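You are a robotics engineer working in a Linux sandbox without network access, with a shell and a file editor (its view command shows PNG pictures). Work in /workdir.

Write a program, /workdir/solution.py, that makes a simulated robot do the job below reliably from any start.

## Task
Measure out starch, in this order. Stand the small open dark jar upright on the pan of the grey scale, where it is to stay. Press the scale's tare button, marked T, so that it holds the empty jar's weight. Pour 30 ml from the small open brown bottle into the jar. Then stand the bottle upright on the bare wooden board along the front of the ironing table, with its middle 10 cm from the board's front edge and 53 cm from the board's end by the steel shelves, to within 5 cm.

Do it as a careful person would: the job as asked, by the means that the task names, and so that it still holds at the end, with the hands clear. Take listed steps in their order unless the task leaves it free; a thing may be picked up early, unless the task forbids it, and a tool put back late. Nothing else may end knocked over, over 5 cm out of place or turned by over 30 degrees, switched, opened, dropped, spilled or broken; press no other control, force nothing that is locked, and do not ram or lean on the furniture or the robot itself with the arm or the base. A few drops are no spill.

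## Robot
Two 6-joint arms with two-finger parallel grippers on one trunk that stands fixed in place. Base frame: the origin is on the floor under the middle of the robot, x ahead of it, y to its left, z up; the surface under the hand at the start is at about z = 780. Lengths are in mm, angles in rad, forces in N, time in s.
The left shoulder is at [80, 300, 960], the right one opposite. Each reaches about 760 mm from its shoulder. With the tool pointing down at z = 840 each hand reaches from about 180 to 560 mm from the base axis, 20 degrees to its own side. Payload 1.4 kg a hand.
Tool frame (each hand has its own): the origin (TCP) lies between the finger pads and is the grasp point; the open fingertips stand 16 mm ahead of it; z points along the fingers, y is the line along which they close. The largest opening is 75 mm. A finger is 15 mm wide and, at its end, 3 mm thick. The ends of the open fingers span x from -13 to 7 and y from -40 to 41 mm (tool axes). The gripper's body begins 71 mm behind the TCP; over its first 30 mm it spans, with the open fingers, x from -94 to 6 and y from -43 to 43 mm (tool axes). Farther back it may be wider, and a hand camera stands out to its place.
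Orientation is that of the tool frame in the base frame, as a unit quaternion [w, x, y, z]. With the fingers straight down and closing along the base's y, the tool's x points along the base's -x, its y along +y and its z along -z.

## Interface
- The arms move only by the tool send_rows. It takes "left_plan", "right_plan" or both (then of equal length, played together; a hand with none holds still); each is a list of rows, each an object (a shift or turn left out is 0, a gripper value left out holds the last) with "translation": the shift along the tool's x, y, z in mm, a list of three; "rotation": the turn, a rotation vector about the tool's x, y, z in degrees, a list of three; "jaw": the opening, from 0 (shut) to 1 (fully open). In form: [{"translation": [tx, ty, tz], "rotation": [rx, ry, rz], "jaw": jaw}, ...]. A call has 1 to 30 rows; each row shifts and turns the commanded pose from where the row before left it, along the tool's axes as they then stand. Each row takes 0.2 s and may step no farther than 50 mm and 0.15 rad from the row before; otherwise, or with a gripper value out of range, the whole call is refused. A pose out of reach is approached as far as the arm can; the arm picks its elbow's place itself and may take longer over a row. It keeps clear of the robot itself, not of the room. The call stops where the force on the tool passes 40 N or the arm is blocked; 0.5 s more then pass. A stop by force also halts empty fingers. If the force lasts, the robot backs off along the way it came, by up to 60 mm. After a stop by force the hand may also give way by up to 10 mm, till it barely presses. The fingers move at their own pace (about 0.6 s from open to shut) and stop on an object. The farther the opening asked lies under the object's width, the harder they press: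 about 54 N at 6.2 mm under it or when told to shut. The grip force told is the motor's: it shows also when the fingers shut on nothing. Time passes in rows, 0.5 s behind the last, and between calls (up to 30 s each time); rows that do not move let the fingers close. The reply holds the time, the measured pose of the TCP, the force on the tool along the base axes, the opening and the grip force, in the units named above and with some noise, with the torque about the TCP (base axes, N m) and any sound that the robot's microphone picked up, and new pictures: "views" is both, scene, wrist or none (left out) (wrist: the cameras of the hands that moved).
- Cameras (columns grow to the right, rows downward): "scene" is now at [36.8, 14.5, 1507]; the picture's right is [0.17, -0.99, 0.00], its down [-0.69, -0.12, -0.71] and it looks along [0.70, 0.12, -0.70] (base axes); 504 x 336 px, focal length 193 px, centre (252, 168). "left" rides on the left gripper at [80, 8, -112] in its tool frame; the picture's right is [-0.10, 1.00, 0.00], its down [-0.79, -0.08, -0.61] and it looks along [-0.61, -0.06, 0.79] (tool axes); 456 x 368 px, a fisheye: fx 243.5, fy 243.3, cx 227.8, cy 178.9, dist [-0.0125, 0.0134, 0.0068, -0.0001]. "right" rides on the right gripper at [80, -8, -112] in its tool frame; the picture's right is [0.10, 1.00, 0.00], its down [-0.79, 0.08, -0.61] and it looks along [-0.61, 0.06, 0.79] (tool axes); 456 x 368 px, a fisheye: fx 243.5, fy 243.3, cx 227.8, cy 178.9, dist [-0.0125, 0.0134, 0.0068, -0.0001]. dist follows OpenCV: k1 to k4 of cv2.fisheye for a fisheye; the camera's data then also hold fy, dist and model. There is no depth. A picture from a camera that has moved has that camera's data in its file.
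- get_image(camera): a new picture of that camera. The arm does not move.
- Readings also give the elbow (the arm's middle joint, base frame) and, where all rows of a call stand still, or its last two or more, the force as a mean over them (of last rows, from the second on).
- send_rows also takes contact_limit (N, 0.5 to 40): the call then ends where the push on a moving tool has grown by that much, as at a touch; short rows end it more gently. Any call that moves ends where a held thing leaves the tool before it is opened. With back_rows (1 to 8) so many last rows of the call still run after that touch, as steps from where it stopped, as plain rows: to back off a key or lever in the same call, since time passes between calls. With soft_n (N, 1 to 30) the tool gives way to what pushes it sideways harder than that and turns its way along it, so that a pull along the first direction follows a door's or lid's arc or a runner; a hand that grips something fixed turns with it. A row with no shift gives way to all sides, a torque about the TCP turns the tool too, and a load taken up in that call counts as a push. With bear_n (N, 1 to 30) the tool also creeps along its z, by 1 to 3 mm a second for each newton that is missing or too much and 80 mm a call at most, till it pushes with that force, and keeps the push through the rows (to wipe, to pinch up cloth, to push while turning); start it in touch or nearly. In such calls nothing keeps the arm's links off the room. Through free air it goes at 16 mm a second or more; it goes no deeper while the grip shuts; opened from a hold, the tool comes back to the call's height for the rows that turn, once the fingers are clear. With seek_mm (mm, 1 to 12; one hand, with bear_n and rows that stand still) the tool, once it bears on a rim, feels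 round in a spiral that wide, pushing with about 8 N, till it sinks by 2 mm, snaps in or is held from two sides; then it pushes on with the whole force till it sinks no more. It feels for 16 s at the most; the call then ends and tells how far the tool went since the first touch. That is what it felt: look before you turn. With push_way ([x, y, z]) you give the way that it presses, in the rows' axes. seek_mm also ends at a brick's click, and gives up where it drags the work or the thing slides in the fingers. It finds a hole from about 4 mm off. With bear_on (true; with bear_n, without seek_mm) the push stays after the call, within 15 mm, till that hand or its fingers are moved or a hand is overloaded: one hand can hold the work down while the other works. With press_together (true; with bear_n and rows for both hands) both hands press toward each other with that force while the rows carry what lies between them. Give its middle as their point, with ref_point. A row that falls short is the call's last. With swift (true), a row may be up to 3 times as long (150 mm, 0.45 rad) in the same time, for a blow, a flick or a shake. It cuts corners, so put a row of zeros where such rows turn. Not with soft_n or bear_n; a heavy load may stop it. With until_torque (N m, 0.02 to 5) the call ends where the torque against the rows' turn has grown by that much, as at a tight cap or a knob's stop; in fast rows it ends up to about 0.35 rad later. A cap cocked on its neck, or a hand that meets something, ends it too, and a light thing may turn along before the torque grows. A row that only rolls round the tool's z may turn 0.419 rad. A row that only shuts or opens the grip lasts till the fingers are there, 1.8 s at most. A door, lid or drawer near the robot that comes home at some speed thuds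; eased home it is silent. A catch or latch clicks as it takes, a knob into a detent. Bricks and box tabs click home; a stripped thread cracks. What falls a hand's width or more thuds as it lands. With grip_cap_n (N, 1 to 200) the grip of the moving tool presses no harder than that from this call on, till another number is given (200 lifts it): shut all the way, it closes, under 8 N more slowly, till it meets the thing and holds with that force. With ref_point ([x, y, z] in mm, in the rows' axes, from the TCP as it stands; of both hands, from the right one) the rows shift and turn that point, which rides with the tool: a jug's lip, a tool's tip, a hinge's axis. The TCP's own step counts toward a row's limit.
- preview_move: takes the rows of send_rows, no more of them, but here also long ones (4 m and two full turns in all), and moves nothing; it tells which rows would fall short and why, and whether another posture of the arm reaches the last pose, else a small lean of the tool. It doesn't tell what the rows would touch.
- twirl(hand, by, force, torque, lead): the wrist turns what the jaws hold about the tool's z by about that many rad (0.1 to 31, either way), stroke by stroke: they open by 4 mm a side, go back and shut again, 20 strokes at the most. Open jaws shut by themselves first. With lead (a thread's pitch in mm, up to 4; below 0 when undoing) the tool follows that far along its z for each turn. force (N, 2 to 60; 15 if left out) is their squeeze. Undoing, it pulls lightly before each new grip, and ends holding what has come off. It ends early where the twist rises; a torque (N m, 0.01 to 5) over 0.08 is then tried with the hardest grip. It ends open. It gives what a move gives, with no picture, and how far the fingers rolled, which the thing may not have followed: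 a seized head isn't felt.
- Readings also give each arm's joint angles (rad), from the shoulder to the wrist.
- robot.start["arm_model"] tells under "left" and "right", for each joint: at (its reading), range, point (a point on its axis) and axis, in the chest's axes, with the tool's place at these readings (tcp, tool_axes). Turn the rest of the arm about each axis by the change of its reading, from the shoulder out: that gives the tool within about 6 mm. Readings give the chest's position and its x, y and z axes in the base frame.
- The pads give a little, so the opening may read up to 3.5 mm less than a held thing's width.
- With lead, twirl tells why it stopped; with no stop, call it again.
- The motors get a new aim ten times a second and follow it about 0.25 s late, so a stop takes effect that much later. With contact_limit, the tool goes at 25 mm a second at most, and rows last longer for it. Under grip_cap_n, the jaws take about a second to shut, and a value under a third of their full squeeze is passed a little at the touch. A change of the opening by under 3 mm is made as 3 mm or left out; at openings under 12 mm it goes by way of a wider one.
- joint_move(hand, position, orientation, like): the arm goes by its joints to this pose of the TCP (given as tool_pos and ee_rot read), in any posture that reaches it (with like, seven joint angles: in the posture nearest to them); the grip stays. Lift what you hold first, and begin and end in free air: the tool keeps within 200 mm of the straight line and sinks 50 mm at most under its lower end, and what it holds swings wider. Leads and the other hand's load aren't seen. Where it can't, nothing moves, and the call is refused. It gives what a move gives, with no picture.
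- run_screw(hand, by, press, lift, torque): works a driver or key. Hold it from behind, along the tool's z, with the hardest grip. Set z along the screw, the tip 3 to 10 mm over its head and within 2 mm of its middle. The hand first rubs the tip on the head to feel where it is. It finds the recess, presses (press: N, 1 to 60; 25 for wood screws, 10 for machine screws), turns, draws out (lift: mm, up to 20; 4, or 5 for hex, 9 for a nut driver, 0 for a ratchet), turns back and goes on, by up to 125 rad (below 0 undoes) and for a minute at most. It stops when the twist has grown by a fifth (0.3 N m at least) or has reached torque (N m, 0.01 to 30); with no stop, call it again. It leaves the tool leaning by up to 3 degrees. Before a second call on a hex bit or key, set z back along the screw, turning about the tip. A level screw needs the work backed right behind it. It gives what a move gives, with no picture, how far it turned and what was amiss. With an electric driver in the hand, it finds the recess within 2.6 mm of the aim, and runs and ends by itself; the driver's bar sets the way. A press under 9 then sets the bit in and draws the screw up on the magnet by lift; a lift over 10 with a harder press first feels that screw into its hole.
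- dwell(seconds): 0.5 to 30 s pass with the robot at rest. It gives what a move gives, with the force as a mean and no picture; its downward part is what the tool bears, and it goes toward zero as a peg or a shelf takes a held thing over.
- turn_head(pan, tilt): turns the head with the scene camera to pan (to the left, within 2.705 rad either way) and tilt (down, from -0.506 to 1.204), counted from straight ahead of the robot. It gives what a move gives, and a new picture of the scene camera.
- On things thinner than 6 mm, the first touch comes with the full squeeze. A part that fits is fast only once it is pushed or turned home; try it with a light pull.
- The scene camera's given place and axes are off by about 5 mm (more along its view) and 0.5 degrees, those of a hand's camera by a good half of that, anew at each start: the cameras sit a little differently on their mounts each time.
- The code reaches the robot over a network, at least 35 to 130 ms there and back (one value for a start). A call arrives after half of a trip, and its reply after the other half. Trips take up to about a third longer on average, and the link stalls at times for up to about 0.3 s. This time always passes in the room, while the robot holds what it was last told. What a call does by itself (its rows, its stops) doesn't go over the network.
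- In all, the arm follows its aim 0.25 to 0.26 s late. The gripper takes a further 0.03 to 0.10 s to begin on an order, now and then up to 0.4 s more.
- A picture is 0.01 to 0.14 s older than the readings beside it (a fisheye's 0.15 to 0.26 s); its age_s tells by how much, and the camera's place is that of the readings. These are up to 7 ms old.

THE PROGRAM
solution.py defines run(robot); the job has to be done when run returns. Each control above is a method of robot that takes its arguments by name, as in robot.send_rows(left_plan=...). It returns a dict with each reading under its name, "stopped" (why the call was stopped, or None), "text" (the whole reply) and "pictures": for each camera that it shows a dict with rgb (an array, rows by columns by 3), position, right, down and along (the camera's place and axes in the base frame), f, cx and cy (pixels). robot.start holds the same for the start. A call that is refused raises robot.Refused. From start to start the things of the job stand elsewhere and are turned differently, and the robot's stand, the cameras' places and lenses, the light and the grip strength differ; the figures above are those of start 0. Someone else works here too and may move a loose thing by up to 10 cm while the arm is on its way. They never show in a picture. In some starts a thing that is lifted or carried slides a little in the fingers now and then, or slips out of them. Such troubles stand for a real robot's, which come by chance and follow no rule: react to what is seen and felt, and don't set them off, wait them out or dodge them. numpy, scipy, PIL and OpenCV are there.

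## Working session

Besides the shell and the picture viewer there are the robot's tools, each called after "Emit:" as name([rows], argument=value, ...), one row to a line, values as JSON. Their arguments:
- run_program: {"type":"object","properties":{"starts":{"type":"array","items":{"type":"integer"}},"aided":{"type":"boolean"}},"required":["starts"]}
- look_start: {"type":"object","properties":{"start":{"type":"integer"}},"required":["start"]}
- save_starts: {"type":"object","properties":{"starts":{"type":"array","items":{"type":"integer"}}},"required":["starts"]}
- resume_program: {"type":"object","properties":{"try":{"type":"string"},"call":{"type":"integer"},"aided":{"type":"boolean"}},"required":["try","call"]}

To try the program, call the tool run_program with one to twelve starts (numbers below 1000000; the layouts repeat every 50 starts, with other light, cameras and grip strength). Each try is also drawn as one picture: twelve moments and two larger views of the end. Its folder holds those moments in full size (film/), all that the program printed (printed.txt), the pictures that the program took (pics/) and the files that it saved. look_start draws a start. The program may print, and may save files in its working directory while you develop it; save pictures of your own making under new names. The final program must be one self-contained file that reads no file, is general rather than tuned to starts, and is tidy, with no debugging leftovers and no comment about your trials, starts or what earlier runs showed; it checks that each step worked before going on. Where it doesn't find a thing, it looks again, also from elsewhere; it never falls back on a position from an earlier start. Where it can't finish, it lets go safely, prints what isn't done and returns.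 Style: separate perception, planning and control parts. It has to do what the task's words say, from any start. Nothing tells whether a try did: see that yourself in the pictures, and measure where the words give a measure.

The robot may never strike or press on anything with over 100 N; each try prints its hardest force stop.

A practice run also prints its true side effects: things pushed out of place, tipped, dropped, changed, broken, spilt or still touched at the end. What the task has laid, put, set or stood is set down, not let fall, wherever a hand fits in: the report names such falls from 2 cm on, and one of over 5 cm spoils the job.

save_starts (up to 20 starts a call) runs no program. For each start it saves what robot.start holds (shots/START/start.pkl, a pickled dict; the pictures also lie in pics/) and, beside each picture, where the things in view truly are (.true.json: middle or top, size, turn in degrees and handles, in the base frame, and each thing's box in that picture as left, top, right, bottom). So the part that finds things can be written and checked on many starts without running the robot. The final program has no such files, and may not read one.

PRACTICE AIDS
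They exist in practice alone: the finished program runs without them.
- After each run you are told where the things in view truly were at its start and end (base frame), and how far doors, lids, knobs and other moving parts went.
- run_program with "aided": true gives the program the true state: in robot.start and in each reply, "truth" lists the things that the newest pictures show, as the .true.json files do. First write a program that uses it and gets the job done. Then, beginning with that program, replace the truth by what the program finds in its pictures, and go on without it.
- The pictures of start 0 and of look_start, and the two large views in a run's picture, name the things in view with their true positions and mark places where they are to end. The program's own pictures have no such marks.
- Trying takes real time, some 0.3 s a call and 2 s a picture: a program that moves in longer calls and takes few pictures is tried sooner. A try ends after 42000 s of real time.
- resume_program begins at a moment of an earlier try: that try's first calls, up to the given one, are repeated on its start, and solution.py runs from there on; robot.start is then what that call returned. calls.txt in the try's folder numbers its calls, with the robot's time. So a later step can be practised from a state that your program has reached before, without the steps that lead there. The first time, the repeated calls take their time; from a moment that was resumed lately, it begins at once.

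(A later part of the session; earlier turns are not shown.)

```bash
cd /workdir; cat runs/020_start102/log.txt | cut -c1-260 | head -200
```

```text
   4   10.8 survey
   5   11.9   find board 0.48 [265.9 647.6 780. ]
   6   15.2   find board 0.38 [267.  638.6 780. ]
   6   15.2   find scale 0.70 [ 635.3 -155.7  893.7]
   6   15.2   find jar 0.79 [406.7  -7.9 780. ]
   6   15.2   find bottle 0.57 [464.  340.1 780. ]
   6   15.2   truth #0 (array([409.,  -5., 814.]), 0) (array([465., 348., 829.]), 0) goal [365.2 108.3 780. ]
   6   15.2 ## fake move jar [-41.5 -17.    0. ]
   6   15.2 stand_jar
   6   15.2 pick right m17
   7   25.9     reach r [346.1 -96.2 881.8] []
   8   25.9   look #1 jar 0.76 mid [413.8  -0.4 806.9] d [48.1 23.  -7. ] lean [0.9 2.5] (array([409.,  -5., 814.]), 0)
   8   25.9 ## Trouble: the jar may have been moved.
   9   31.8     reach r [ 280. -440. 1030.] []
   9   31.8 survey
  10   33.0   find scale 0.71 [ 635.4 -155.9  893.6]
  10   33.0   find jar 0.77 [406.7  -7.9 780. ]
  10   33.0   find bottle 0.51 [464.  340.1 780. ]
  11   36.2   find bottle 0.56 [464.  340.1 780. ]
  11   36.2   truth #2 (array([409.,  -5., 814.]), 0) (array([465., 348., 829.]), 0) goal [365.2 108.3 780. ]
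  11   36.2 stand_jar
  11   36.2 pick right m17
  12   43.0     reach r [348.7  -0.2 896.9] []
  13   43.0   look #3 jar 0.78 mid [418.8  -3.2 815.2] d [12.2  4.1  1.2] lean [-0.2  0.9] (array([409.,  -5., 814.]), 0)
  14   45.1     reach r [360.5   5.7 897.6] [[-1, 0, -1]]
  15   45.1   look #4 jar 0.75 mid [417.7  -5.6 814.9] d [-1.2 -2.4 -0.2] lean [-0.1  0.8] (array([409.,  -5., 814.]), 0)
  17   48.6     reach r [390.1  -1.4 858.3] [[0, 2, 3], [-1, 0, -1]]
  18   48.6   look #5 jar 0.75 mid [415.1  -4.8 815.5] d [-2.6  0.6  0.6] lean [-0.2  1.3] (array([409.,  -5., 814.]), 0)
  19   51.1     reach r [415.1  -4.6 823.5] [[0, -2, -1]]
  20   51.1   look #6 jar 0.71 mid [413.   -3.8 816.2] d [-1.4  1.4  0.7] lean [-1.3  0.6] (array([409.,  -5., 814.]), 0)
  21   53.1     reach r [412.8  -3.7 824.2] [[2, -1, -1]]
  24   57.9     reach r [414.8  -4.9 858.2] [[-1, -1, -2], [1, 1, 3]]
  25   57.9   held #7 jar 0.67 mid [6.9 1.3 3. ] top [-13.8   2.  -24. ] ang -37.5 at [412.7  -2.  854.7] (array([410.,  -5., 852.]), 1)
  25   57.9 ## fake slip jar
  27   63.1 put right [ 617.2 -174.9  892.4]
  28   65.3 ## Trouble: the jar has left the fingers.
  30   72.6     reach r [ 280. -440. 1030.] []
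  30   72.6 survey
  31   73.8   find scale 0.71 [ 635.  -155.8  893.7]
  31   73.8   find jar 0.77 [410.7 -11.9 780. ]
  31   73.8   find bottle 0.55 [460.  340.1 780. ]
  32   77.3   find bottle 0.58 [464.  340.1 780. ]
  32   77.3   truth #8 (array([415., -11., 814.]), 0) (array([465., 348., 829.]), 0) goal [365.2 108.3 780. ]
  32   77.3 ## fake move jar [-16.2 -55.1   0. ]
  32   77.3 stand_jar
  32   77.3 pick right m17
  34   84.3     reach r [336.5 -59.4 896.9] [[0, 0, -1]]
  35   84.3   look #9 jar 0.30 mid [405.  -60.5 802.2] d [ 11.6   4.3 -11.7] lean [-1.9  3.8] (array([415., -11., 814.]), 0)
  35   84.3 ## Trouble: the jar is not where it was.
  36   89.8     reach r [ 280. -440. 1030.] []
  36   89.8 survey
  37   91.0   find scale 0.70 [ 635.1 -155.9  893.6]
  37   91.0   find jar 0.76 [410.7 -11.9 780. ]
  37   91.0   find bottle 0.55 [464.  340.1 780. ]
  38   94.3   find bottle 0.57 [464.  340.1 780. ]
  38   94.3   truth #10 (array([415., -11., 814.]), 0) (array([465., 348., 829.]), 0) goal [365.2 108.3 780. ]
  38   94.3 stand_jar
  38   94.3 pick right m16
  40  101.9     reach r [352.7  -4.2 896.9] [[-1, 0, -2]]
  41  101.9   look #11 jar 0.76 mid [426.3 -11.7 815.3] d [15.3 -0.6  1.3] lean [0.3 1.2] (array([415., -11., 814.]), 0)
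  43  104.9     reach r [368.8  -2.4 898.4] [[0, 0, 2], [1, 0, 0]]
  44  104.9   look #12 jar 0.76 mid [424.3 -12.5 814.4] d [-1.8 -0.7 -1. ] lean [0.1 1.1] (array([415., -11., 814.]), 0)
  46  108.4     reach r [396.9  -8.1 857.8] [[1, 1, 2], [0, 0, -1]]
  47  108.4   look #13 jar 0.74 mid [421.  -11.  815.3] d [-3.3  1.3  0.9] lean [0.1 1.4] (array([415., -11., 814.]), 0)
  48  110.8     reach r [421.  -10.8 823.3] [[-1, -1, -1]]
  49  110.8   look #14 jar 0.70 mid [418.9  -9.6 816.1] d [-1.3  1.7  0.9] lean [-1.2  0.9] (array([415., -11., 814.]), 0)
  50  112.9     reach r [418.8  -9.5 824.1] [[1, 0, 0]]
  52  116.8     reach r [420.2  -9.1 859.6] [[-1, 0, -4]]
  53  116.8   held #15 jar 0.67 mid [6.4 1.7 5. ] top [-13.3   2.  -22.7] ang -35.4 at [417.4  -7.7 847.9] (array([414., -11., 845.]), 0)
  53  116.8 put right [ 618.5 -176.6  892.3]
  56  125.8     reach r [ 618.6 -177.8  969.2] [[0, 0, 1]]
  57  125.8   held #16 jar 0.70 mid [6.3 0.8 5.1] top [-14.2   0.6 -22. ] ang -37.2 at [ 616.7 -177.7  962.4] (array([ 612., -179.,  964.]), 1)
  59  129.0     reach r [ 618.1 -176.8  956.2] [[1, -2, -2], [0, -1, -2]]
  60  130.8     r 6 2.00 [ 617.4 -176.8  939.4] F [6.2 1.2 1.4] gap 46.00  
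  61  132.7     r 6 2.00 [ 619.1 -176.3  932.9] F [6.7 1.4 4.7] gap 46.00  
  62  134.5     r 6 2.00 [ 622.  -175.5  932.8] F [6.9 1.8 3.9] gap 46.00  
  65  144.7     reach r [ 280. -440. 1030.] []
  65  144.7 survey
  66  145.9   find scale 0.72 [ 635.4 -155.8  893.4]
  66  145.9   find jar 0.90 [ 613.6 -178.2  892.3]
  66  145.9   find bottle 0.49 [464.  340.1 780. ]
  67  149.3   find bottle 0.50 [468.  339.8 780. ]
  67  149.3   truth #17 (array([ 617., -178.,  926.]), 3) (array([465., 348., 829.]), 0) goal [365.2 108.3 780. ]
  67  149.3 tare
  69  154.9     reach r [ 417.4 -198.9  919.5] []
  71  156.8   button #18 0.73 [ 469.5 -203.8  847.7]
  72  159.1     reach r [ 434.3 -200.9  896.9] [[-2, 1, 0]]
  73  159.1   button #19 0.69 [ 471.4 -204.8  845.2]
  77  164.0     reach r [ 449.2 -203.   873.2] [[-1, -1, -2], [2, 1, 0], [3, 1, 4], [-3, -1, -1]]
  78  165.8     r 6 8.00 [ 452.  -206.8  854.6] F [-4.  -0.7  0.7] gap 0.00  
  79  167.7     r 6 8.00 [ 456.8 -207.3  847.7] F [-9.2 -1.3  6.4] gap 0.00  heard: click
  80  169.5     r 6 8.00 [ 456.9 -207.4  847.6] F [-11.   -1.    7.8] gap 0.00  
  83  173.6   display 0 0.96 0.91 0 []
  86  181.2     reach r [ 280. -440. 1030.] []
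  86  181.2 survey
  87  182.6   find scale 0.71 [ 636.1 -155.9  893.3]
  87  182.6   find jar 0.89 [ 614.3 -178.3  892.2]
  87  182.6   find bottle 0.49 [464.  340.1 780. ]
  88  185.8   find bottle 0.56 [464.  340.1 780. ]
  88  185.8   truth #21 (array([ 617., -178.,  926.]), 3) (array([465., 348., 829.]), 0) goal [365.2 108.3 780. ]
  88  185.8 ## fake move bottle [-65.   -6.8   0. ]
  88  185.8 pour
  88  185.8 pick left m17
  89  191.1     reach l [370.1 371.  910.3] []
  90  191.1   look #22 bottle 0.24 mid [429.7 325.1 858. ] d [29.7 -6.9 29. ] lean [ 1.3 -1.6] (array([465., 348., 829.]), 0)
  90  191.1 ## Trouble: the bottle is not where it was.
  92  197.0     reach l [ 280.  440. 1030.] [[0, 0, 1]]
  92  197.0 survey
  93  198.2   find scale 0.71 [ 635.4 -156.   893.4]
  93  198.2   find jar 0.90 [ 613.6 -178.4  892.3]
  93  198.2   find bottle 0.55 [464.  340.1 780. ]
  94  201.6   find bottle 0.55 [464.  340.1 780. ]
  94  201.6   truth #23 (array([ 617., -178.,  926.]), 3) (array([465., 348., 829.]), 0) goal [365.2 108.3 780. ]
  94  201.6 pour
  94  201.6 pick left m17
  96  207.5     reach l [430.4 373.7 910.3] [[1, 0, -1]]
  97  207.5   look #24 bottle 0.69 mid [471.2 349.2 833.2] d [ 8.7 11.1  4.2] lean [-1.7 -2.4] (array([465., 348., 829.]), 0)
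  98  209.8     reach l [435.2 379.5 914.7] [[3, 0, 4]]
  99  209.8   look #25 bottle 0.70 mid [472.1 349.9 834. ] d [1.2 0.5 0.8] lean [-2.  -2.1] (array([465., 348., 829.]), 0)
 100  212.5     reach l [454.9 364.4 871.8] [[-1, 1, 0]]
 101  212.5   look #26 bottle 0.69 mid [467.  348.8 833.9] d [-4.9 -1.5 -0. ] lean [-2.3 -1.6] (array([465., 348., 829.]), 0)
 102  215.0     reach l [467.  348.8 832.8] [[2, 0, 0]]
 103  215.0   look #27 bottle 0.57 mid [463.3 349.1 834.4] d [-3.3  0.1  0.4] lean [-2.7 -1.4] (array([465., 348., 829.]), 0)
 103  215.0     rivals [(0.35, 49), (0.36, 103), (0.57, 0)] True
 105  225.8     reach l [463.3 349.1 833.3] [[-2, -2, -3], [0, 0, 1]]
 107  229.6     reach l [463.  349.6 869.1] [[-1, 0, -2]]
 108  229.6   held #28 bottle 0.62 mid [-0.6 -2.7 -0. ] top [-24.1  -2.2 -43.1] ang -28.6 at [460.3 347.2 867.4] (array([461., 345., 862.]), 0)
 108  229.6 ## fake slip bottle
 111  236.1 put left [411.4  88.7 780. ]
 112  240.8 ## Trouble: the bottle has left the fingers.
 113  242.5     l 4  [434.7  90.6 880.6] F [ 0.4 -0.2 -0.3] gap 74.60  left hand out of reach, approached as far as the arm can: row 1 (row 1: the arm can't take that pose from this posture; short by 0.0 mm and 0.07 rad)
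 115  249.6     reach l [ 280.  440. 1030.] [[0, 1, -2]]
 115  249.6 survey
 116  250.9   find scale 0.71 [ 635.6 -156.   893.6]
 116  250.9   find jar 0.90 [ 613.9 -178.3  892.5]
 116  250.9   find bottle 0.61 [443.4 156.1 780. ]
 116  250.9   truth #29 (array([ 617., -178.,  926.]), 3) (array([447., 161., 829.]), 0) goal [365.2 108.3 780. ]
 116  250.9 ## fake move bottle [44.7 36.6  0. ]
 116  250.9 pour
 116  250.9 pick left m17
 117  258.0     reach l [464.3 233.9 910.3] []
 118  258.0   look #30 bottle 0.59 mid [450.8 155.  834. ] d [-34.7 -37.    5. ] lean [-3.1 -0.8] (array([447., 161., 829.]), 0)
 118  258.0     rivals [(0.6, 0), (0.61, 1), (0.61, 1)] True
 118  258.0 ## Trouble: the bottle may have been moved.
 120  267.3     reach l [ 280.  440. 1030.] [[0, 1, -4]]
 120  267.3 survey
 121  268.5   find scale 0.71 [ 635.7 -155.8  893.4]
 121  268.5   find jar 0.90 [ 613.9 -178.2  892.3]
 121  268.5   find bottle 0.61 [443.4 156.1 780. ]
 121  268.5   truth #31 (array([ 617., -178.,  926.]), 3) (array([447., 161., 829.]), 0) goal [365.2 108.3 780. ]
 121  268.5 pour
 121  268.5 pick left m17
 123  277.1     reach l [431.1 202.  910.3] [[1, 0, 1]]
 124  277.1   look #32 bottle 0.70 mid [450.4 155.  834.3] d [ 9.8 -1.3  5.3] lean [-3.2  0.1] (array([447., 161., 829.]), 0)
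 125  279.3     reach l [433.7 201.1 914.6] [[-2, 0, 0]]
 126  279.3   look #33 bottle 0.72 mid [450.6 155.1 835.6] d [ 0.1 -0.2  1.2] lean [-3.1  0.5] (array([447., 161., 829.]), 0)
 127  281.9     reach l [442.7 177.2 872.9] [[1, 1, 0]]
 128  281.9   look #34 bottle 0.76 mid [447.  155.9 835.1] d [-3.2  0.4 -0.4] lean [-3.6  1.1] (array([447., 161., 829.]), 0)
 129  284.4     reach l [447.1 155.9 834. ] [[-1, 1, -1]]
 130  284.4   look #35 bottle 0.72 mid [443.4 157.3 835.5] d [-3.6  0.3  0.4] lean [-3.7  2.4] (array([447., 161., 829.]), 0)
 131  286.4     reach l [443.5 157.3 834.4] [[0, -2, -1]]
 133  290.3     reach l [443.3 155.2 868.8] [[-3, 1, -4]]
 134  290.3   held #36 bottle 0.71 mid [-0.5 -2.3 -1.3] top [-27.   -2.3 -42.6] ang -32.7 at [438.  155.9 866.4] (array([440., 161., 860.]), 1)
 134  290.3 put left [412.7  79.3 780. ]
 135  293.5     reach l [415.   79.  862.7] []
 136  293.5   held #37 bottle 0.67 mid [-0.  -2.1 -1. ] top [-26.3  -2.  -42.5] ang -32.3 at [414.2  80.4 865.3] (array([419.,  90., 861.]), 3)
 137  295.9     reach l [414.7  78.7 850.2] [[1, 0, 1]]
 138  297.7     l 6 2.00 [415.7  77.8 834.2] F [0.3 0.2 1.6] gap 44.50  
 139  299.6     l 6 2.00 [418.1  76.5 832.4] F [0.  0.5 3.7] gap 44.50  
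 140  301.4     l 6 2.00 [418.2  76.4 832.4] F [1.5 0.  5.2] gap 44.50  
 144  312.6     reach l [ 280.  440. 1030.] [[-1, 0, -3]]
 144  312.6 survey
 145  313.8   find scale 0.71 [ 635.9 -156.1  893.4]
 145  313.8   find jar 0.90 [ 614.1 -178.4  892.2]
 145  313.8   find bottle 0.66 [411.   84.1 780. ]
 145  313.8   truth #38 (array([ 617., -178.,  926.]), 3) (array([418.,  87., 829.]), 0) goal [365.2 108.3 780. ]
 145  313.8 ## fake move bottle [88.9 44.5  0. ]
 145  313.8 pour
 145  313.8 pick left m17
 146  320.4     reach l [458.8 152.4 910.3] []
 147  320.4   look #39 bottle 0.19 mid [503.7 113.9 841.9] d [  1.5 -17.6  13. ] lean [2.7 3.3] (array([418.,  87., 829.]), 0)
 147  320.4 ## Trouble: the bottle is not where it was.
 148  325.4     reach l [ 280.  440. 1030.] []
 148  325.4 survey
 149  326.5   find scale 0.71 [ 635.8 -155.9  893.4]
 149  326.5   find jar 0.90 [ 614.  -178.2  892.2]
 149  326.5   find bottle 0.65 [411.   84.1 780. ]
 149  326.5   truth #40 (array([ 617., -178.,  926.]), 3) (array([418.,  87., 829.]), 0) goal [365.2 108.3 780. ]
 149  326.5 pour
 150  330.1 pick right m16
 153  340.4     reach r [357.  106.5 897.9] []
 154  340.4   look #41 bottle 0.63 mid [420.3  91.9 838.9] d [10.5  7.8  9.9] lean [-1.4 -0.1] (array([418.,  87., 829.]), 0)
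 155  342.5     reach r [364.6 114.2 906.4] [[-1, 1, -1]]
 156  342.5   look #42 bottle 0.64 mid [421.5  90.4 841.2] d [ 1.1 -1.9  2.3] lean [-1.3  0.5] (array([418.,  87., 829.]), 0)
 157  345.2     reach r [395.3 101.3 869.9] [[-1, 1, 2]]
 158  345.2   look #43 bottle 0.67 mid [422.2  89.1 837. ] d [ 2.  -2.3 -4.2] lean [-2.9  1.7] (array([418.,  87., 829.]), 0)
 159  347.8     reach r [422.5  88.9 830.9] [[1, 0, 1]]
 160  347.8   look #44 bottle 0.69 mid [418.1  90.9 841.1] d [-5.5  2.8  4. ] lean [-1.2  0.5] (array([418.,  87., 829.]), 0)
 162  350.9     reach r [418.2  90.9 835. ] [[1, -1, -5], [-1, -1, 0]]
 164  354.7     reach r [418.2  89.9 870.3] [[0, -2, -4]]
```

```bash
cd /workdir; cat src/a_head.py src/b1_view.py src/b2_find.py
```

```text
"""Measure out starch: jar on the scale, tare, pour 30 ml, bottle to its place on the board.

Lengths are in mm, angles in rad unless a name says otherwise.  The file has four parts:
shared geometry, perception, planning and control; the job itself is at the end.
"""
from dataclasses import dataclass, replace
from functools import partial

import cv2
import numpy as np
from scipy import ndimage
from scipy.optimize import least_squares
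from scipy.spatial.transform import Rotation

rad = np.radians
UP = np.array([0.0, 0.0, 1.0])
LEVEL = np.array([1.0, 1.0, 0.0])
TABLE_Z = 780.0


class Trouble(Exception):
    """A step that could not be done."""


# ======================================================================================
# Geometry shared by all parts
# ======================================================================================

def unit(v):
    return v / np.maximum(np.linalg.norm(v, axis=-1, keepdims=True), 1e-12)


def turn(vector):
    return Rotation.from_rotvec(vector).as_matrix()


def turn_vector(matrix):
    return Rotation.from_matrix(matrix).as_rotvec()


def angle_between(a, b):
    return float(np.arccos(np.clip(unit(a) @ unit(b), -1.0, 1.0)))


def turn_onto(a, b):
    """The shortest turn that takes direction a to direction b."""
    return turn(unit(np.cross(a, b)) * angle_between(a, b))


def level(heading):
    return np.array([np.cos(heading), np.sin(heading), 0.0])


@dataclass(frozen=True)
class Pose:
    p: np.ndarray
    R: np.ndarray

    def __matmul__(self, other):
        return Pose(self.p + self.R @ other.p, self.R @ other.R)

    def inverse(self):
        return Pose(-self.R.T @ self.p, self.R.T)

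    def apply(self, points):
        return np.asarray(points, float) @ self.R.T + self.p

    def local(self, points):
        return (np.asarray(points, float) - self.p) @ self.R

    def shifted(self, by):
        return Pose(self.p + by, self.R)

    def backed(self, by):
        return self.shifted(-by * self.R[:, 2])

    def toward(self, other, share):
        return Pose(self.p + share * (other.p - self.p), self.R @ turn(share * turn_vector(self.R.T @ other.R)))

    def gap_to(self, other):
        """Distance and angle to another pose."""
        return np.linalg.norm(other.p - self.p), np.linalg.norm(turn_vector(self.R.T @ other.R))

    def level_distance(self, other):
        return float(np.linalg.norm((other.p - self.p)[:2]))

    @property
    def axis(self):
        return self.R[:, 2]


def standing(x, y, z=TABLE_Z):
    return Pose(np.array([x, y, z], float), np.eye(3))


def aim(heading, pitch):
    """Tool axes with the fingers pitched down from a heading, closing level, the camera below."""
    z = level(heading) * np.cos(pitch) - UP * np.sin(pitch)
    y = np.cross(UP, level(heading))
    return np.column_stack([np.cross(y, z), y, z])


@dataclass(frozen=True)
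class Vessel:
    """An open solid of revolution; its pose has the origin in the middle of its foot.

    Body and neck are convex, each given as (radius, height) from below; bore is the neck's inner radius."""
    name: str
    body: tuple
    neck: tuple
    bore: float

    @property
    def height(self):
        return self.neck[-1][1]

    @property
    def radius(self):
        return max(r for r, _ in self.body)

    @property
    def mouth(self):
        return self.neck[-1][0]

    def surface(self):
        return rings(self.body + self.neck, 12)


def rings(profile, count):
    """Points on level circles round the z axis, for each (radius, height)."""
    angles = np.arange(count) * 2 * np.pi / count
    around = np.column_stack([np.cos(angles), np.sin(angles), np.zeros(count)])
    return np.concatenate([around * r + UP * z for r, z in profile])


JAR = Vessel("jar", ((24.4, 0.0), (25.0, 5.0), (25.0, 47.2), (22.3, 52.5)), ((22.3, 52.5), (22.3, 68.0)), 21.2)
BOTTLE = Vessel("bottle", ((22.0, 0.0), (24.0, 11.0), (24.0, 60.0), (19.7, 72.2), (10.2, 84.0)),
                ((10.2, 84.0), (10.2, 98.2)), 9.5)

# The scale's frame: origin in the middle of the pan's top, x to the back, z square to the pan.
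PAN_HALF = np.array([112.0, 157.0])
BODY_FRONT, BODY_HALF = -200.0, 148.0
PAN_HEIGHT = 114.0
TARE_AT = np.array([-164.0, -60.0, -39.0])
TARE_PUSH = unit(np.array([0.51, 0.0, -0.86]))
TARE_RADIUS = 9.2
DISPLAY_AT = np.array([147.0, 0.0, 262.0])
DISPLAY_UP = unit(np.array([0.11, 0.0, 1.0]))


@dataclass(frozen=True)
class Board:
    """The bare board; its frame has the origin at the front corner by the shelves and x to the back."""
    pose: Pose
    depth = 285.0
    length = 1260.0

    def spot(self, from_front, from_end):
        return self.pose.apply([from_front, -from_end, 0.0])


FINGERTIP = np.array([-2.0, 0.0, 16.0])


def finger_outline(gap, side):
    """Corners of one finger in the tool frame: a wedge from the palm to the tip."""
    inner = side * gap / 2
    return np.array([[x, inner + side * y, z] for x, y, z in (
        (7, 0, 16), (-13, 0, 16), (7, 3, 16), (-13, 3, 16),
        (6, 0, -70), (6, 25, -70), (-95, 0, -70), (-95, 25, -70))], float)


# ======================================================================================
# Perception
# ======================================================================================

class View:
    """One picture with its camera: projection, rays, and the colour gradient for finding edges."""

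    def __init__(self, picture):
        axes = np.column_stack([picture["right"], picture["down"], picture["along"]])
        self.pose = Pose(np.array(picture["position"], float), Rotation.from_matrix(axes).as_matrix())
        self.focal = np.array([picture["f"], picture.get("fy", picture["f"])])
        self.centre = np.array([picture["cx"], picture["cy"]])
        self.fisheye = picture.get("dist")
        self.rgb = np.asarray(picture["rgb"], np.float32)
        self.tone = np.log(self.rgb + 20.0)
        self.clear = np.pad(np.ones(np.subtract(self.rgb.shape[:2], 4), np.uint8), 2)
        self._slopes = {}

    def _warp(self, angle):
        return 1.0 + sum(k * angle ** (2 * i + 2) for i, k in enumerate(self.fisheye))

    def project(self, points):
        local = self.pose.local(points)
        if self.fisheye is None:
            return local[..., :2] / np.maximum(local[..., 2:], 1.0) * self.focal + self.centre
        radius = np.maximum(np.hypot(local[..., :1], local[..., 1:2]), 1e-9)
        angle = np.minimum(np.arctan2(radius, local[..., 2:]), 1.5)
        return local[..., :2] / radius * angle * self._warp(angle) * self.focal + self.centre

    def rays(self, pixels):
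        flat = (np.asarray(pixels, float) - self.centre) / self.focal
        radius = np.maximum(np.linalg.norm(flat, axis=-1, keepdims=True), 1e-9)
        angle = np.arctan(radius)
        if self.fisheye is not None:
            for _ in range(8):
                angle = radius / self._warp(angle)
        return np.concatenate([flat / radius * np.sin(angle), np.cos(angle)], axis=-1) @ self.pose.R.T

    def on_plane(self, pixels, point, normal=UP):
        rays = self.rays(pixels)
        return self.pose.p + rays * (((point - self.pose.p) @ normal) / (rays @ normal))[..., None]

    def hide(self, points, margin):
        """Leave out the part of the picture that a convex body covers."""
        corners = np.asarray(points, float)
        spans = corners[:, None, None] + np.linspace(0.0, 1.0, 6)[:, None] * (corners - corners[:, None])[:, :, None]
        hull = cv2.convexHull(np.round(self.project(spans.reshape(-1, 3))).astype(np.int32))
        cv2.fillPoly(self.clear, [hull], 0)
        cv2.polylines(self.clear, [hull], True, 0, margin)

    def shows(self, pixels):
        return sample(self.clear, pixels, cv2.INTER_NEAREST) > 0

    def slope(self, pixels, direction, blur):
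        """How the tone of each colour rises along a direction, per pixel of blur."""
        if blur not in self._slopes:
            soft = cv2.GaussianBlur(self.tone, (0, 0), blur)
            self._slopes[blur] = [blur * cv2.Sobel(soft, cv2.CV_32F, *order, scale=0.125) for order in ((1, 0), (0, 1))]
        right, down = (sample(image, pixels) for image in self._slopes[blur])
        return right * direction[..., :1] + down * direction[..., 1:]

    def edge(self, pixels, normals, blur):
        """Strength of an edge square to the normals; changes along the edge count against it."""
        across = np.linalg.norm(self.slope(pixels, normals, blur), axis=-1)
        along = np.linalg.norm(self.slope(pixels, normals[..., ::-1] * [1, -1], blur), axis=-1)
        return np.maximum(across - along, 0.0)

    def trace(self, pose, edges):
        """Pixels and normals of model edges at a pose."""
        pixels = self.project(pose.apply(edges[:, 0]))
        ahead = self.project(pose.apply(edges[:, 0] + 0.5 * edges[:, 1]))
        return pixels, unit(ahead - pixels)[:, ::-1] * [1, -1]


def sample(image, pixels, method=cv2.INTER_LINEAR):
    flat = np.asarray(pixels, np.float32).reshape(-1, 2)
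    grid = np.pad(flat, ((0, -len(flat) % 1024), (0, 0))).reshape(-1, 1024, 2)
    values = cv2.remap(image, grid, None, method).reshape(grid.size // 2, *image.shape[2:])
    return values[:len(flat)].reshape(*np.shape(pixels)[:-1], *image.shape[2:])


def edges_along(corners, eye, spacing):
    """Model edges along a polyline, evenly spaced as an eye sees them: an array of (point, direction) pairs."""
    corners = np.asarray(corners, float)
    steps = np.diff(corners, axis=0)
    lengths = np.linalg.norm(np.cross(steps, unit(corners[1:] - eye)), axis=1) + 1e-6
    along = np.concatenate([[0.0], np.cumsum(lengths)])
    places = np.arange(spacing / 2, along[-1], spacing)
    index = np.searchsorted(along, places) - 1
    points = corners[index] + steps[index] * ((places - along[index]) / lengths[index])[:, None]
    return np.stack([points, unit(steps)[index]], axis=1)


def circle_edges(radius, height, eye, spacing):
    points = rings([(radius, height)], 72)
    return edges_along([*points, points[0]], eye, spacing)


def vessel_edges(vessel, eye, spacing, mouth=True):
    """The outline of a vessel as seen from a point in its own frame, and the edges of its mouth."""
    look = unit(UP * vessel.height / 2 - eye)
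    right = unit(np.cross(look, UP + [1e-3, 2e-3, 0.0]))

    def flat(points):
        offsets = points - eye
        return (1000.0 * offsets @ np.column_stack([right, np.cross(look, right)]) / (offsets @ look)[:, None]).astype(np.float32)

    def depth_in(hull, edges):
        return np.array([cv2.pointPolygonTest(flat(hull), point.tolist(), True) for point in flat(edges[:, 0])])

    def hull_of(points):
        return points[cv2.convexHull(flat(points), returnPoints=False)[:, 0]]

    body, neck = (hull_of(rings(part, 60)) for part in (vessel.body, vessel.neck))
    found = []
    for own, other in ((body, neck), (neck, body)):
        edges = edges_along([*own, own[0]], eye, spacing)
        found.append(edges[depth_in(other, edges) < -1.0])
    if mouth and eye[2] > vessel.height + 20.0:
        rim, throat = (circle_edges(vessel.bore, z, eye, spacing) for _, z in vessel.neck[::-1])
        outside = unit(np.column_stack([rim[:, 0, :2], np.zeros(len(rim))]))
        found.append(rim[(outside @ unit(eye - UP * vessel.height) > 0.0) | (depth_in(body, rim) > 10.0)])
        if vessel.bore < vessel.radius / 2:
            found.append(throat[depth_in(hull_of(rim[:, 0]), throat) > 5.0])
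    return np.concatenate(found)


FAINT_EDGE = 0.06


def agreement(view, pixels, normals, blur=0.9):
    """How well edges of the picture follow a traced model, 0 to 1; hidden parts count as faint."""
    strength = view.edge(pixels, normals, blur)
    return np.where(view.shows(pixels), strength / (strength + FAINT_EDGE), 0.2).mean(axis=-1)


def fit_edges(view, model, pose, spread, reaches):
    """Move a pose till the model's edges lie on those of the picture.

    model gives the edges for an eye in its frame; spread is how far the pose may be expected to shift along and
    turn about its own axes. Returns the pose and its agreement."""
    spread = np.asarray(spread, float)
    free = np.flatnonzero(spread)

    def moved(amounts):
        change = np.zeros(6)
        change[free] = amounts * spread[free]
        return pose @ Pose(change[:3], turn(change[3:]))

    amounts = np.zeros(len(free))
    for reach in reaches:
        edges = model(moved(amounts).local(view.pose.p))
        pixels, normals = view.trace(moved(amounts), edges)
        offsets = np.arange(-reach, reach + 0.1, 0.25)
        probes = pixels[:, None] + offsets[:, None] * normals[:, None]
        strength = view.edge(probes, normals[:, None], 0.9) * view.shows(probes)
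        peaks = (strength[:, 1:-1] >= strength[:, :-2]) & (strength[:, 1:-1] > strength[:, 2:])
        merit = peaks * strength[:, 1:-1] / (strength[:, 1:-1] + FAINT_EDGE) * np.exp(-(offsets[1:-1] / reach) ** 2)
        weights = merit.max(axis=1) * view.shows(pixels)
        targets = pixels + normals * offsets[1 + merit.argmax(axis=1)][:, None]
        trust = max(0.2 * reach, 0.5)

        def misfit(values):
            off = np.sum((view.project(moved(values).apply(edges[:, 0])) - targets) * normals, axis=1)
            return np.concatenate([weights * np.sign(off) * np.sqrt(np.log1p((off / trust) ** 2)), values])

        amounts = least_squares(misfit, amounts, method="lm", max_nfev=40).x
    best = moved(amounts)
    return best, float(agreement(view, *view.trace(best, model(best.local(view.pose.p)))))


def grid(*spans):
    """All points of a box, with a (reach, step) for each axis."""
    ticks = [np.arange(-(reach // step), reach // step + 1) * step for reach, step in spans]
    return np.stack(np.meshgrid(*ticks, indexing="ij"), axis=-1).reshape(-1, len(spans))


def search(view, model, poses, shifts, blur, count, apart):
    """The few poses where a model agrees best with the picture, of all given poses with all small shifts."""
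    scores = []
    for pose in poses:
        edges = model(pose.local(view.pose.p))
        pixels = view.project(pose.apply(edges[:, 0]) + shifts[:, None])
        scores.append(agreement(view, pixels, view.trace(pose, edges)[1], blur))
    scores, places = np.concatenate(scores), np.concatenate([pose.p + shifts for pose in poses])
    found = []
    while len(found) < count and scores.max() > 0.0:
        best = scores.argmax()
        found.append(Pose(places[best], poses[best // len(shifts)].R))
        scores[np.linalg.norm(places - places[best], axis=1) < apart] = 0.0
    return found


def best_of(fits):
    return max(fits, key=lambda fit: fit[1], default=(None, 0.0))


def level_shifts(reach, step):
    return grid((reach, step), (reach, step), (0, 1))


def board_edges(eye):
    deep, long = Board.depth, Board.length
    ends = [edges_along([[0, y, 0], [deep, y, 0]], eye, 8.0) for y in (0, -long)]
    sides = [edges_along([[x, 0, 0], [x, -long, 0]], eye, 16.0) for x in (0, deep)]
    return np.concatenate(ends + sides)


def find_board(view):
    """The bare board, by its front edge, its ends and the edge of the cloth behind it."""
    poses = [Pose(np.array([300.0 + x, 650.0 + y, TABLE_Z]), turn(UP * heading))
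             for x, y, heading in grid((105, 105), (210, 105), (rad(10.1), rad(1.25)))]
    guesses = search(view, board_edges, poses, level_shifts(49, 7), 1.5, 5, 15.0)
    return best_of(fit_edges(view, board_edges, guess, [15, 15, 0, 0, 0, 0.03], (4, 3, 2)) for guess in guesses)


def mirrored(corners):
    """A polyline across the scale, from its left half."""
    return [*corners, *([x, -y, z] for x, y, z in corners[::-1])]


PAN_LINE = mirrored([[PAN_HALF[0], 0, 0], [*PAN_HALF, 0], [-PAN_HALF[0], PAN_HALF[1], 0]])
BODY_LINE = mirrored([[-128, BODY_HALF, -21], [BODY_FRONT, BODY_HALF, -64], [BODY_FRONT, BODY_HALF, -92]])
DISPLAY_LINE = mirrored([[153, 0, 311], [153, 87, 311], [142, 87, 213]])


def scale_edges(eye):
    return np.concatenate([edges_along(line, eye, 10.0) for line in (PAN_LINE, BODY_LINE, DISPLAY_LINE)])


def find_scale(view, board):
    """The scale, which stands with its front feet on the board and its rear ones on the padded cloth."""
    lean = turn([0.0, -rad(3.0), 0.0])
    poses = [Pose(board.spot(370.0 + x, 700.0 + y) + UP * PAN_HEIGHT, board.pose.R @ turn(UP * heading) @ lean)
             for x, y, heading in grid((110, 110), (440, 110), (rad(20.1), rad(4.0)))]
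    guesses = search(view, scale_edges, poses, level_shifts(50, 10), 2.0, 3, 25.0)
    return best_of(fit_edges(view, scale_edges, guess, [20, 20, 1.5, 0.003, 0.01, 0.07], (5, 3, 2, 2)) for guess in guesses)


def fit_vessel(view, vessel, guess, spread, spacing, reaches):
    """Fit a vessel's outline, turning it about its middle."""
    middle = standing(0.0, 0.0, vessel.height / 2)
    pose, score = fit_edges(view, lambda eye: vessel_edges(vessel, eye + middle.p, spacing) - [middle.p, 0 * UP],
                            guess @ middle, spread, reaches)
    return pose @ middle.inverse(), score


# How much redder and bluer than the board's wood each vessel looks, in tone against green.
TINTS = {JAR: (-0.04, 0.17), BOTTLE: (0.08, -0.05)}


def far_outlines(view, vessel, cells, count):
    """Poses and agreements of the places, on cells 100 mm wide, that look most like a vessel's outline."""
    def model(eye):
        return vessel_edges(vessel, eye, 5.0, mouth=False)

    guesses = search(view, model, cells, level_shifts(48, 4) @ cells[0].R.T, 0.9, count, 25.0)
    return [(pose, float(agreement(view, *view.trace(pose, model(pose.local(view.pose.p)))))) for pose in guesses]


def find_on_table(view, vessel, board):
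    """A vessel standing on or just behind the board, by its outline and its colour."""
    wood = np.median(sample(view.tone, view.project(board.spot(110, 550) + grid((80, 10), (350, 10), (0, 1)))), axis=0)
    skin = rings([(vessel.radius, z) for z in np.linspace(8.0, 0.66 * vessel.height, 6)], 36)

    def merit(pose, score):
        facing = unit(skin[:, :2]) @ unit(pose.local(view.pose.p)[:2]) > 0.7
        red, green, blue = sample(view.tone, view.project(pose.apply(skin[facing]))).mean(axis=0) - wood
        off_colour = np.hypot(*np.subtract((red - green, blue - green), TINTS[vessel]))
        return score - 2.0 * max(off_colour - 0.06, 0.0) - 0.5 * max(green + 0.25, 0.0)

    cells = [standing(*board.spot(x, y)) for x in range(50, 400, 100) for y in range(90, 1000, 100)]
    return best_of((pose, merit(pose, score)) for pose, score in far_outlines(view, vessel, cells, 24))


def find_on_pan(view, vessel, scale):
    cells = [scale @ standing(x, y, 0.0) for x in (-48.0, 48.0) for y in (-96.0, 0.0, 96.0)]
    return best_of(far_outlines(view, vessel, cells, 1))


def close_look(view, vessel, guess, reach, lean=0.07):
    """Pose and agreement of a vessel near a guess, from a hand's camera."""
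    middle = guess.apply(UP * vessel.height / 2)
    look = unit(middle - view.pose.p)
    across = unit(np.cross(look, view.pose.R[:, 1]))
    step = np.linalg.norm(middle - view.pose.p) / 100.0
    shifts = grid((reach, step), (reach, step), (min(reach, 18.0), 3.5 * step)) @ [across, np.cross(look, across), look]
    guesses = search(view, lambda eye: vessel_edges(vessel, eye, 4.5), [guess], shifts, 1.6, 4, 3.8 * step)
    return best_of(fit_vessel(view, vessel, g, [10, 10, 10, lean, lean, 0], 2.5, (6, 4, 3, 2, 2)) for g in guesses)


def find_near(view, vessel, guess, reach):
    """A vessel within a reach of a guess, or None.

    A doubtful sighting is dropped if something more like the vessel stands round about."""
    pose, score = close_look(view, vessel, guess, reach)
    if score < 0.42:
        return None
    if score < 0.6:
        other, rival = best_of(close_look(view, vessel, guess.shifted(shift), 40.0) for shift in level_shifts(70, 70))
        if rival > score + 0.08 and other.level_distance(pose) > 12.0:
            return None
    return pose


def find_held(view, vessel, tool, guess):
    """A vessel's pose in the tool frame; it may have slid, or swung about the line along which the fingers close."""
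    swings = [tool @ Pose(np.zeros(3), turn([0.0, angle, 0.0])) @ guess for angle in rad(np.arange(-24.0, 25.0, 6.0))]
    shifts = grid((18, 1.8), (5.4, 1.8), (18, 1.8)) @ tool.R.T
    guesses = search(view, lambda eye: vessel_edges(vessel, eye, 4.5), swings, shifts, 1.6, 4, 3.0)
    pose, score = best_of(fit_vessel(view, vessel, g, [6, 3, 6, 0.02, 0.1, 0], 2.5, (4, 3, 2, 2))
                          for g in [tool @ guess, *guesses])
    return tool.inverse() @ pose, score


def find_button(view, scale):
    """The tare button, a dark disc on the scale's sloping front; the pose's z points into the scale."""
    def model(eye):
        return circle_edges(TARE_RADIUS, 0.0, eye, 1.0)

    guess = scale @ Pose(TARE_AT, turn_onto(UP, TARE_PUSH))
    shifts = grid((45, 1.2), (45, 1.2), (15, 15)) @ guess.R.T
    fits = [fit_edges(view, model, pose, [5, 5, 12, 0, 0, 0], (3, 2, 2)) for pose in search(view, model, [guess], shifts, 1.2, 3, 10.0)]

    def shade(pose, radius):
        return np.median(sample(view.tone, view.project(pose.apply(rings([(radius, 0.0)], 24)))))

    return best_of(fit for fit in fits if shade(fit[0], 0.8 * TARE_RADIUS) < shade(fit[0], 1.7 * TARE_RADIUS) - 0.2)


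# The display's characters as strokes, in mm from the left end of the base line.
STROKES = {
    "0": "9 20.3 5.5 18.5 3.8 13.5 3.8 8.5 5.5 3.5 9 1.7 12.8 3.5 14.5 8.5 14.5 13.5 12.8 18.5 9 20.3",
    "1": "4 16 9.8 20 9.8 1.8 4 1.8 15.5 1.8",
    "2": "3.5 16.5 5 19 9 20.3 13 19 14.3 15.5 12.5 12 5 5.5 3.3 1.9 15 1.9",
    "3": "3.5 17 5 19.3 9 20.3 13 19.2 14 16 12.5 12.8 8.5 11.2 12.8 10 14.6 6.3 13 2.8 9 1.6 5 2.6 3.2 5",
    "4": "12.5 1.9 12.5 20 2.5 6.3 16 6.3",
    "5": "14 20.1 4.8 20.1 4 11.5 9.5 13 13.5 11.3 14.7 7.2 13 3 9 1.6 5 2.6 3.3 4.5",
    "6": "14 18 10 20.3 5.5 18.5 3.6 11 5 3.5 9.5 1.6 13.3 3 14.7 7.2 13.3 11.3 9.5 12.8 4.5 10",
    "g": "15.3 13 9 15.5 5 13.8 3.6 8.7 5 3.6 9 2 15.3 4.5 15.3 15.5 15.3 0 13.5 -4 9.5 -5.2 5 -3.8",
}
ADVANCE = {" ": 8.0, "g": 20.0}
DIGIT_ADVANCE, STROKE_WIDTH = 17.8, 4.6
DISPLAY_STEP = 5


def lettering(text):
    """A line of the display at one pixel a millimetre, blurred as the camera sees it."""
    fine = 8
    advances = [ADVANCE.get(character, DIGIT_ADVANCE) for character in text]
    image = np.zeros((34 * fine, 84 * fine), np.float32)
    for character, left in zip(text, 42.0 - sum(advances) / 2 + np.cumsum([0.0, *advances])):
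        if character in STROKES:
            stroke = np.array(STROKES[character].split(), float).reshape(-1, 2) * [1, -1] + [left, 24.5]
            cv2.polylines(image, [np.round(stroke * fine).astype(np.int32)], False, 1.0, round(STROKE_WIDTH * fine))
    return cv2.GaussianBlur(cv2.resize(image, (84, 34), interpolation=cv2.INTER_AREA), (0, 0), 1.1)


class Display:
    """Reads the scale's display in pictures that are all taken from one place."""

    def __init__(self, view, scale):
        guess = search(view, scale_edges, [scale], level_shifts(24, 4), 1.5, 1, 1.0)[0]
        scale = fit_edges(view, scale_edges, guess, [20, 20, 1.5, 0.003, 0.01, 0.05], (4, 3, 2, 2))[0]
        down, right = np.mgrid[-34:22, -56:57]
        face = DISPLAY_AT - right[..., None] * np.array([0.0, 1.0, 0.0]) - down[..., None] * DISPLAY_UP
        self.pixels = view.project(scale.apply(face))
        self.lines = {grams: lettering(f"{grams} g") for grams in range(0, 70, DISPLAY_STEP)}

    def matches(self, picture):
        face = sample(np.asarray(picture["rgb"])[..., 0].astype(np.float32), self.pixels, cv2.INTER_CUBIC)
        return {grams: cv2.matchTemplate(face, line, cv2.TM_CCOEFF_NORMED).max() for grams, line in self.lines.items()}

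    def read(self, picture):
        """The grams shown, or None where the display cannot be made out."""
        grams, score = best_of(self.matches(picture).items())
        return grams if score > 0.75 else None
```

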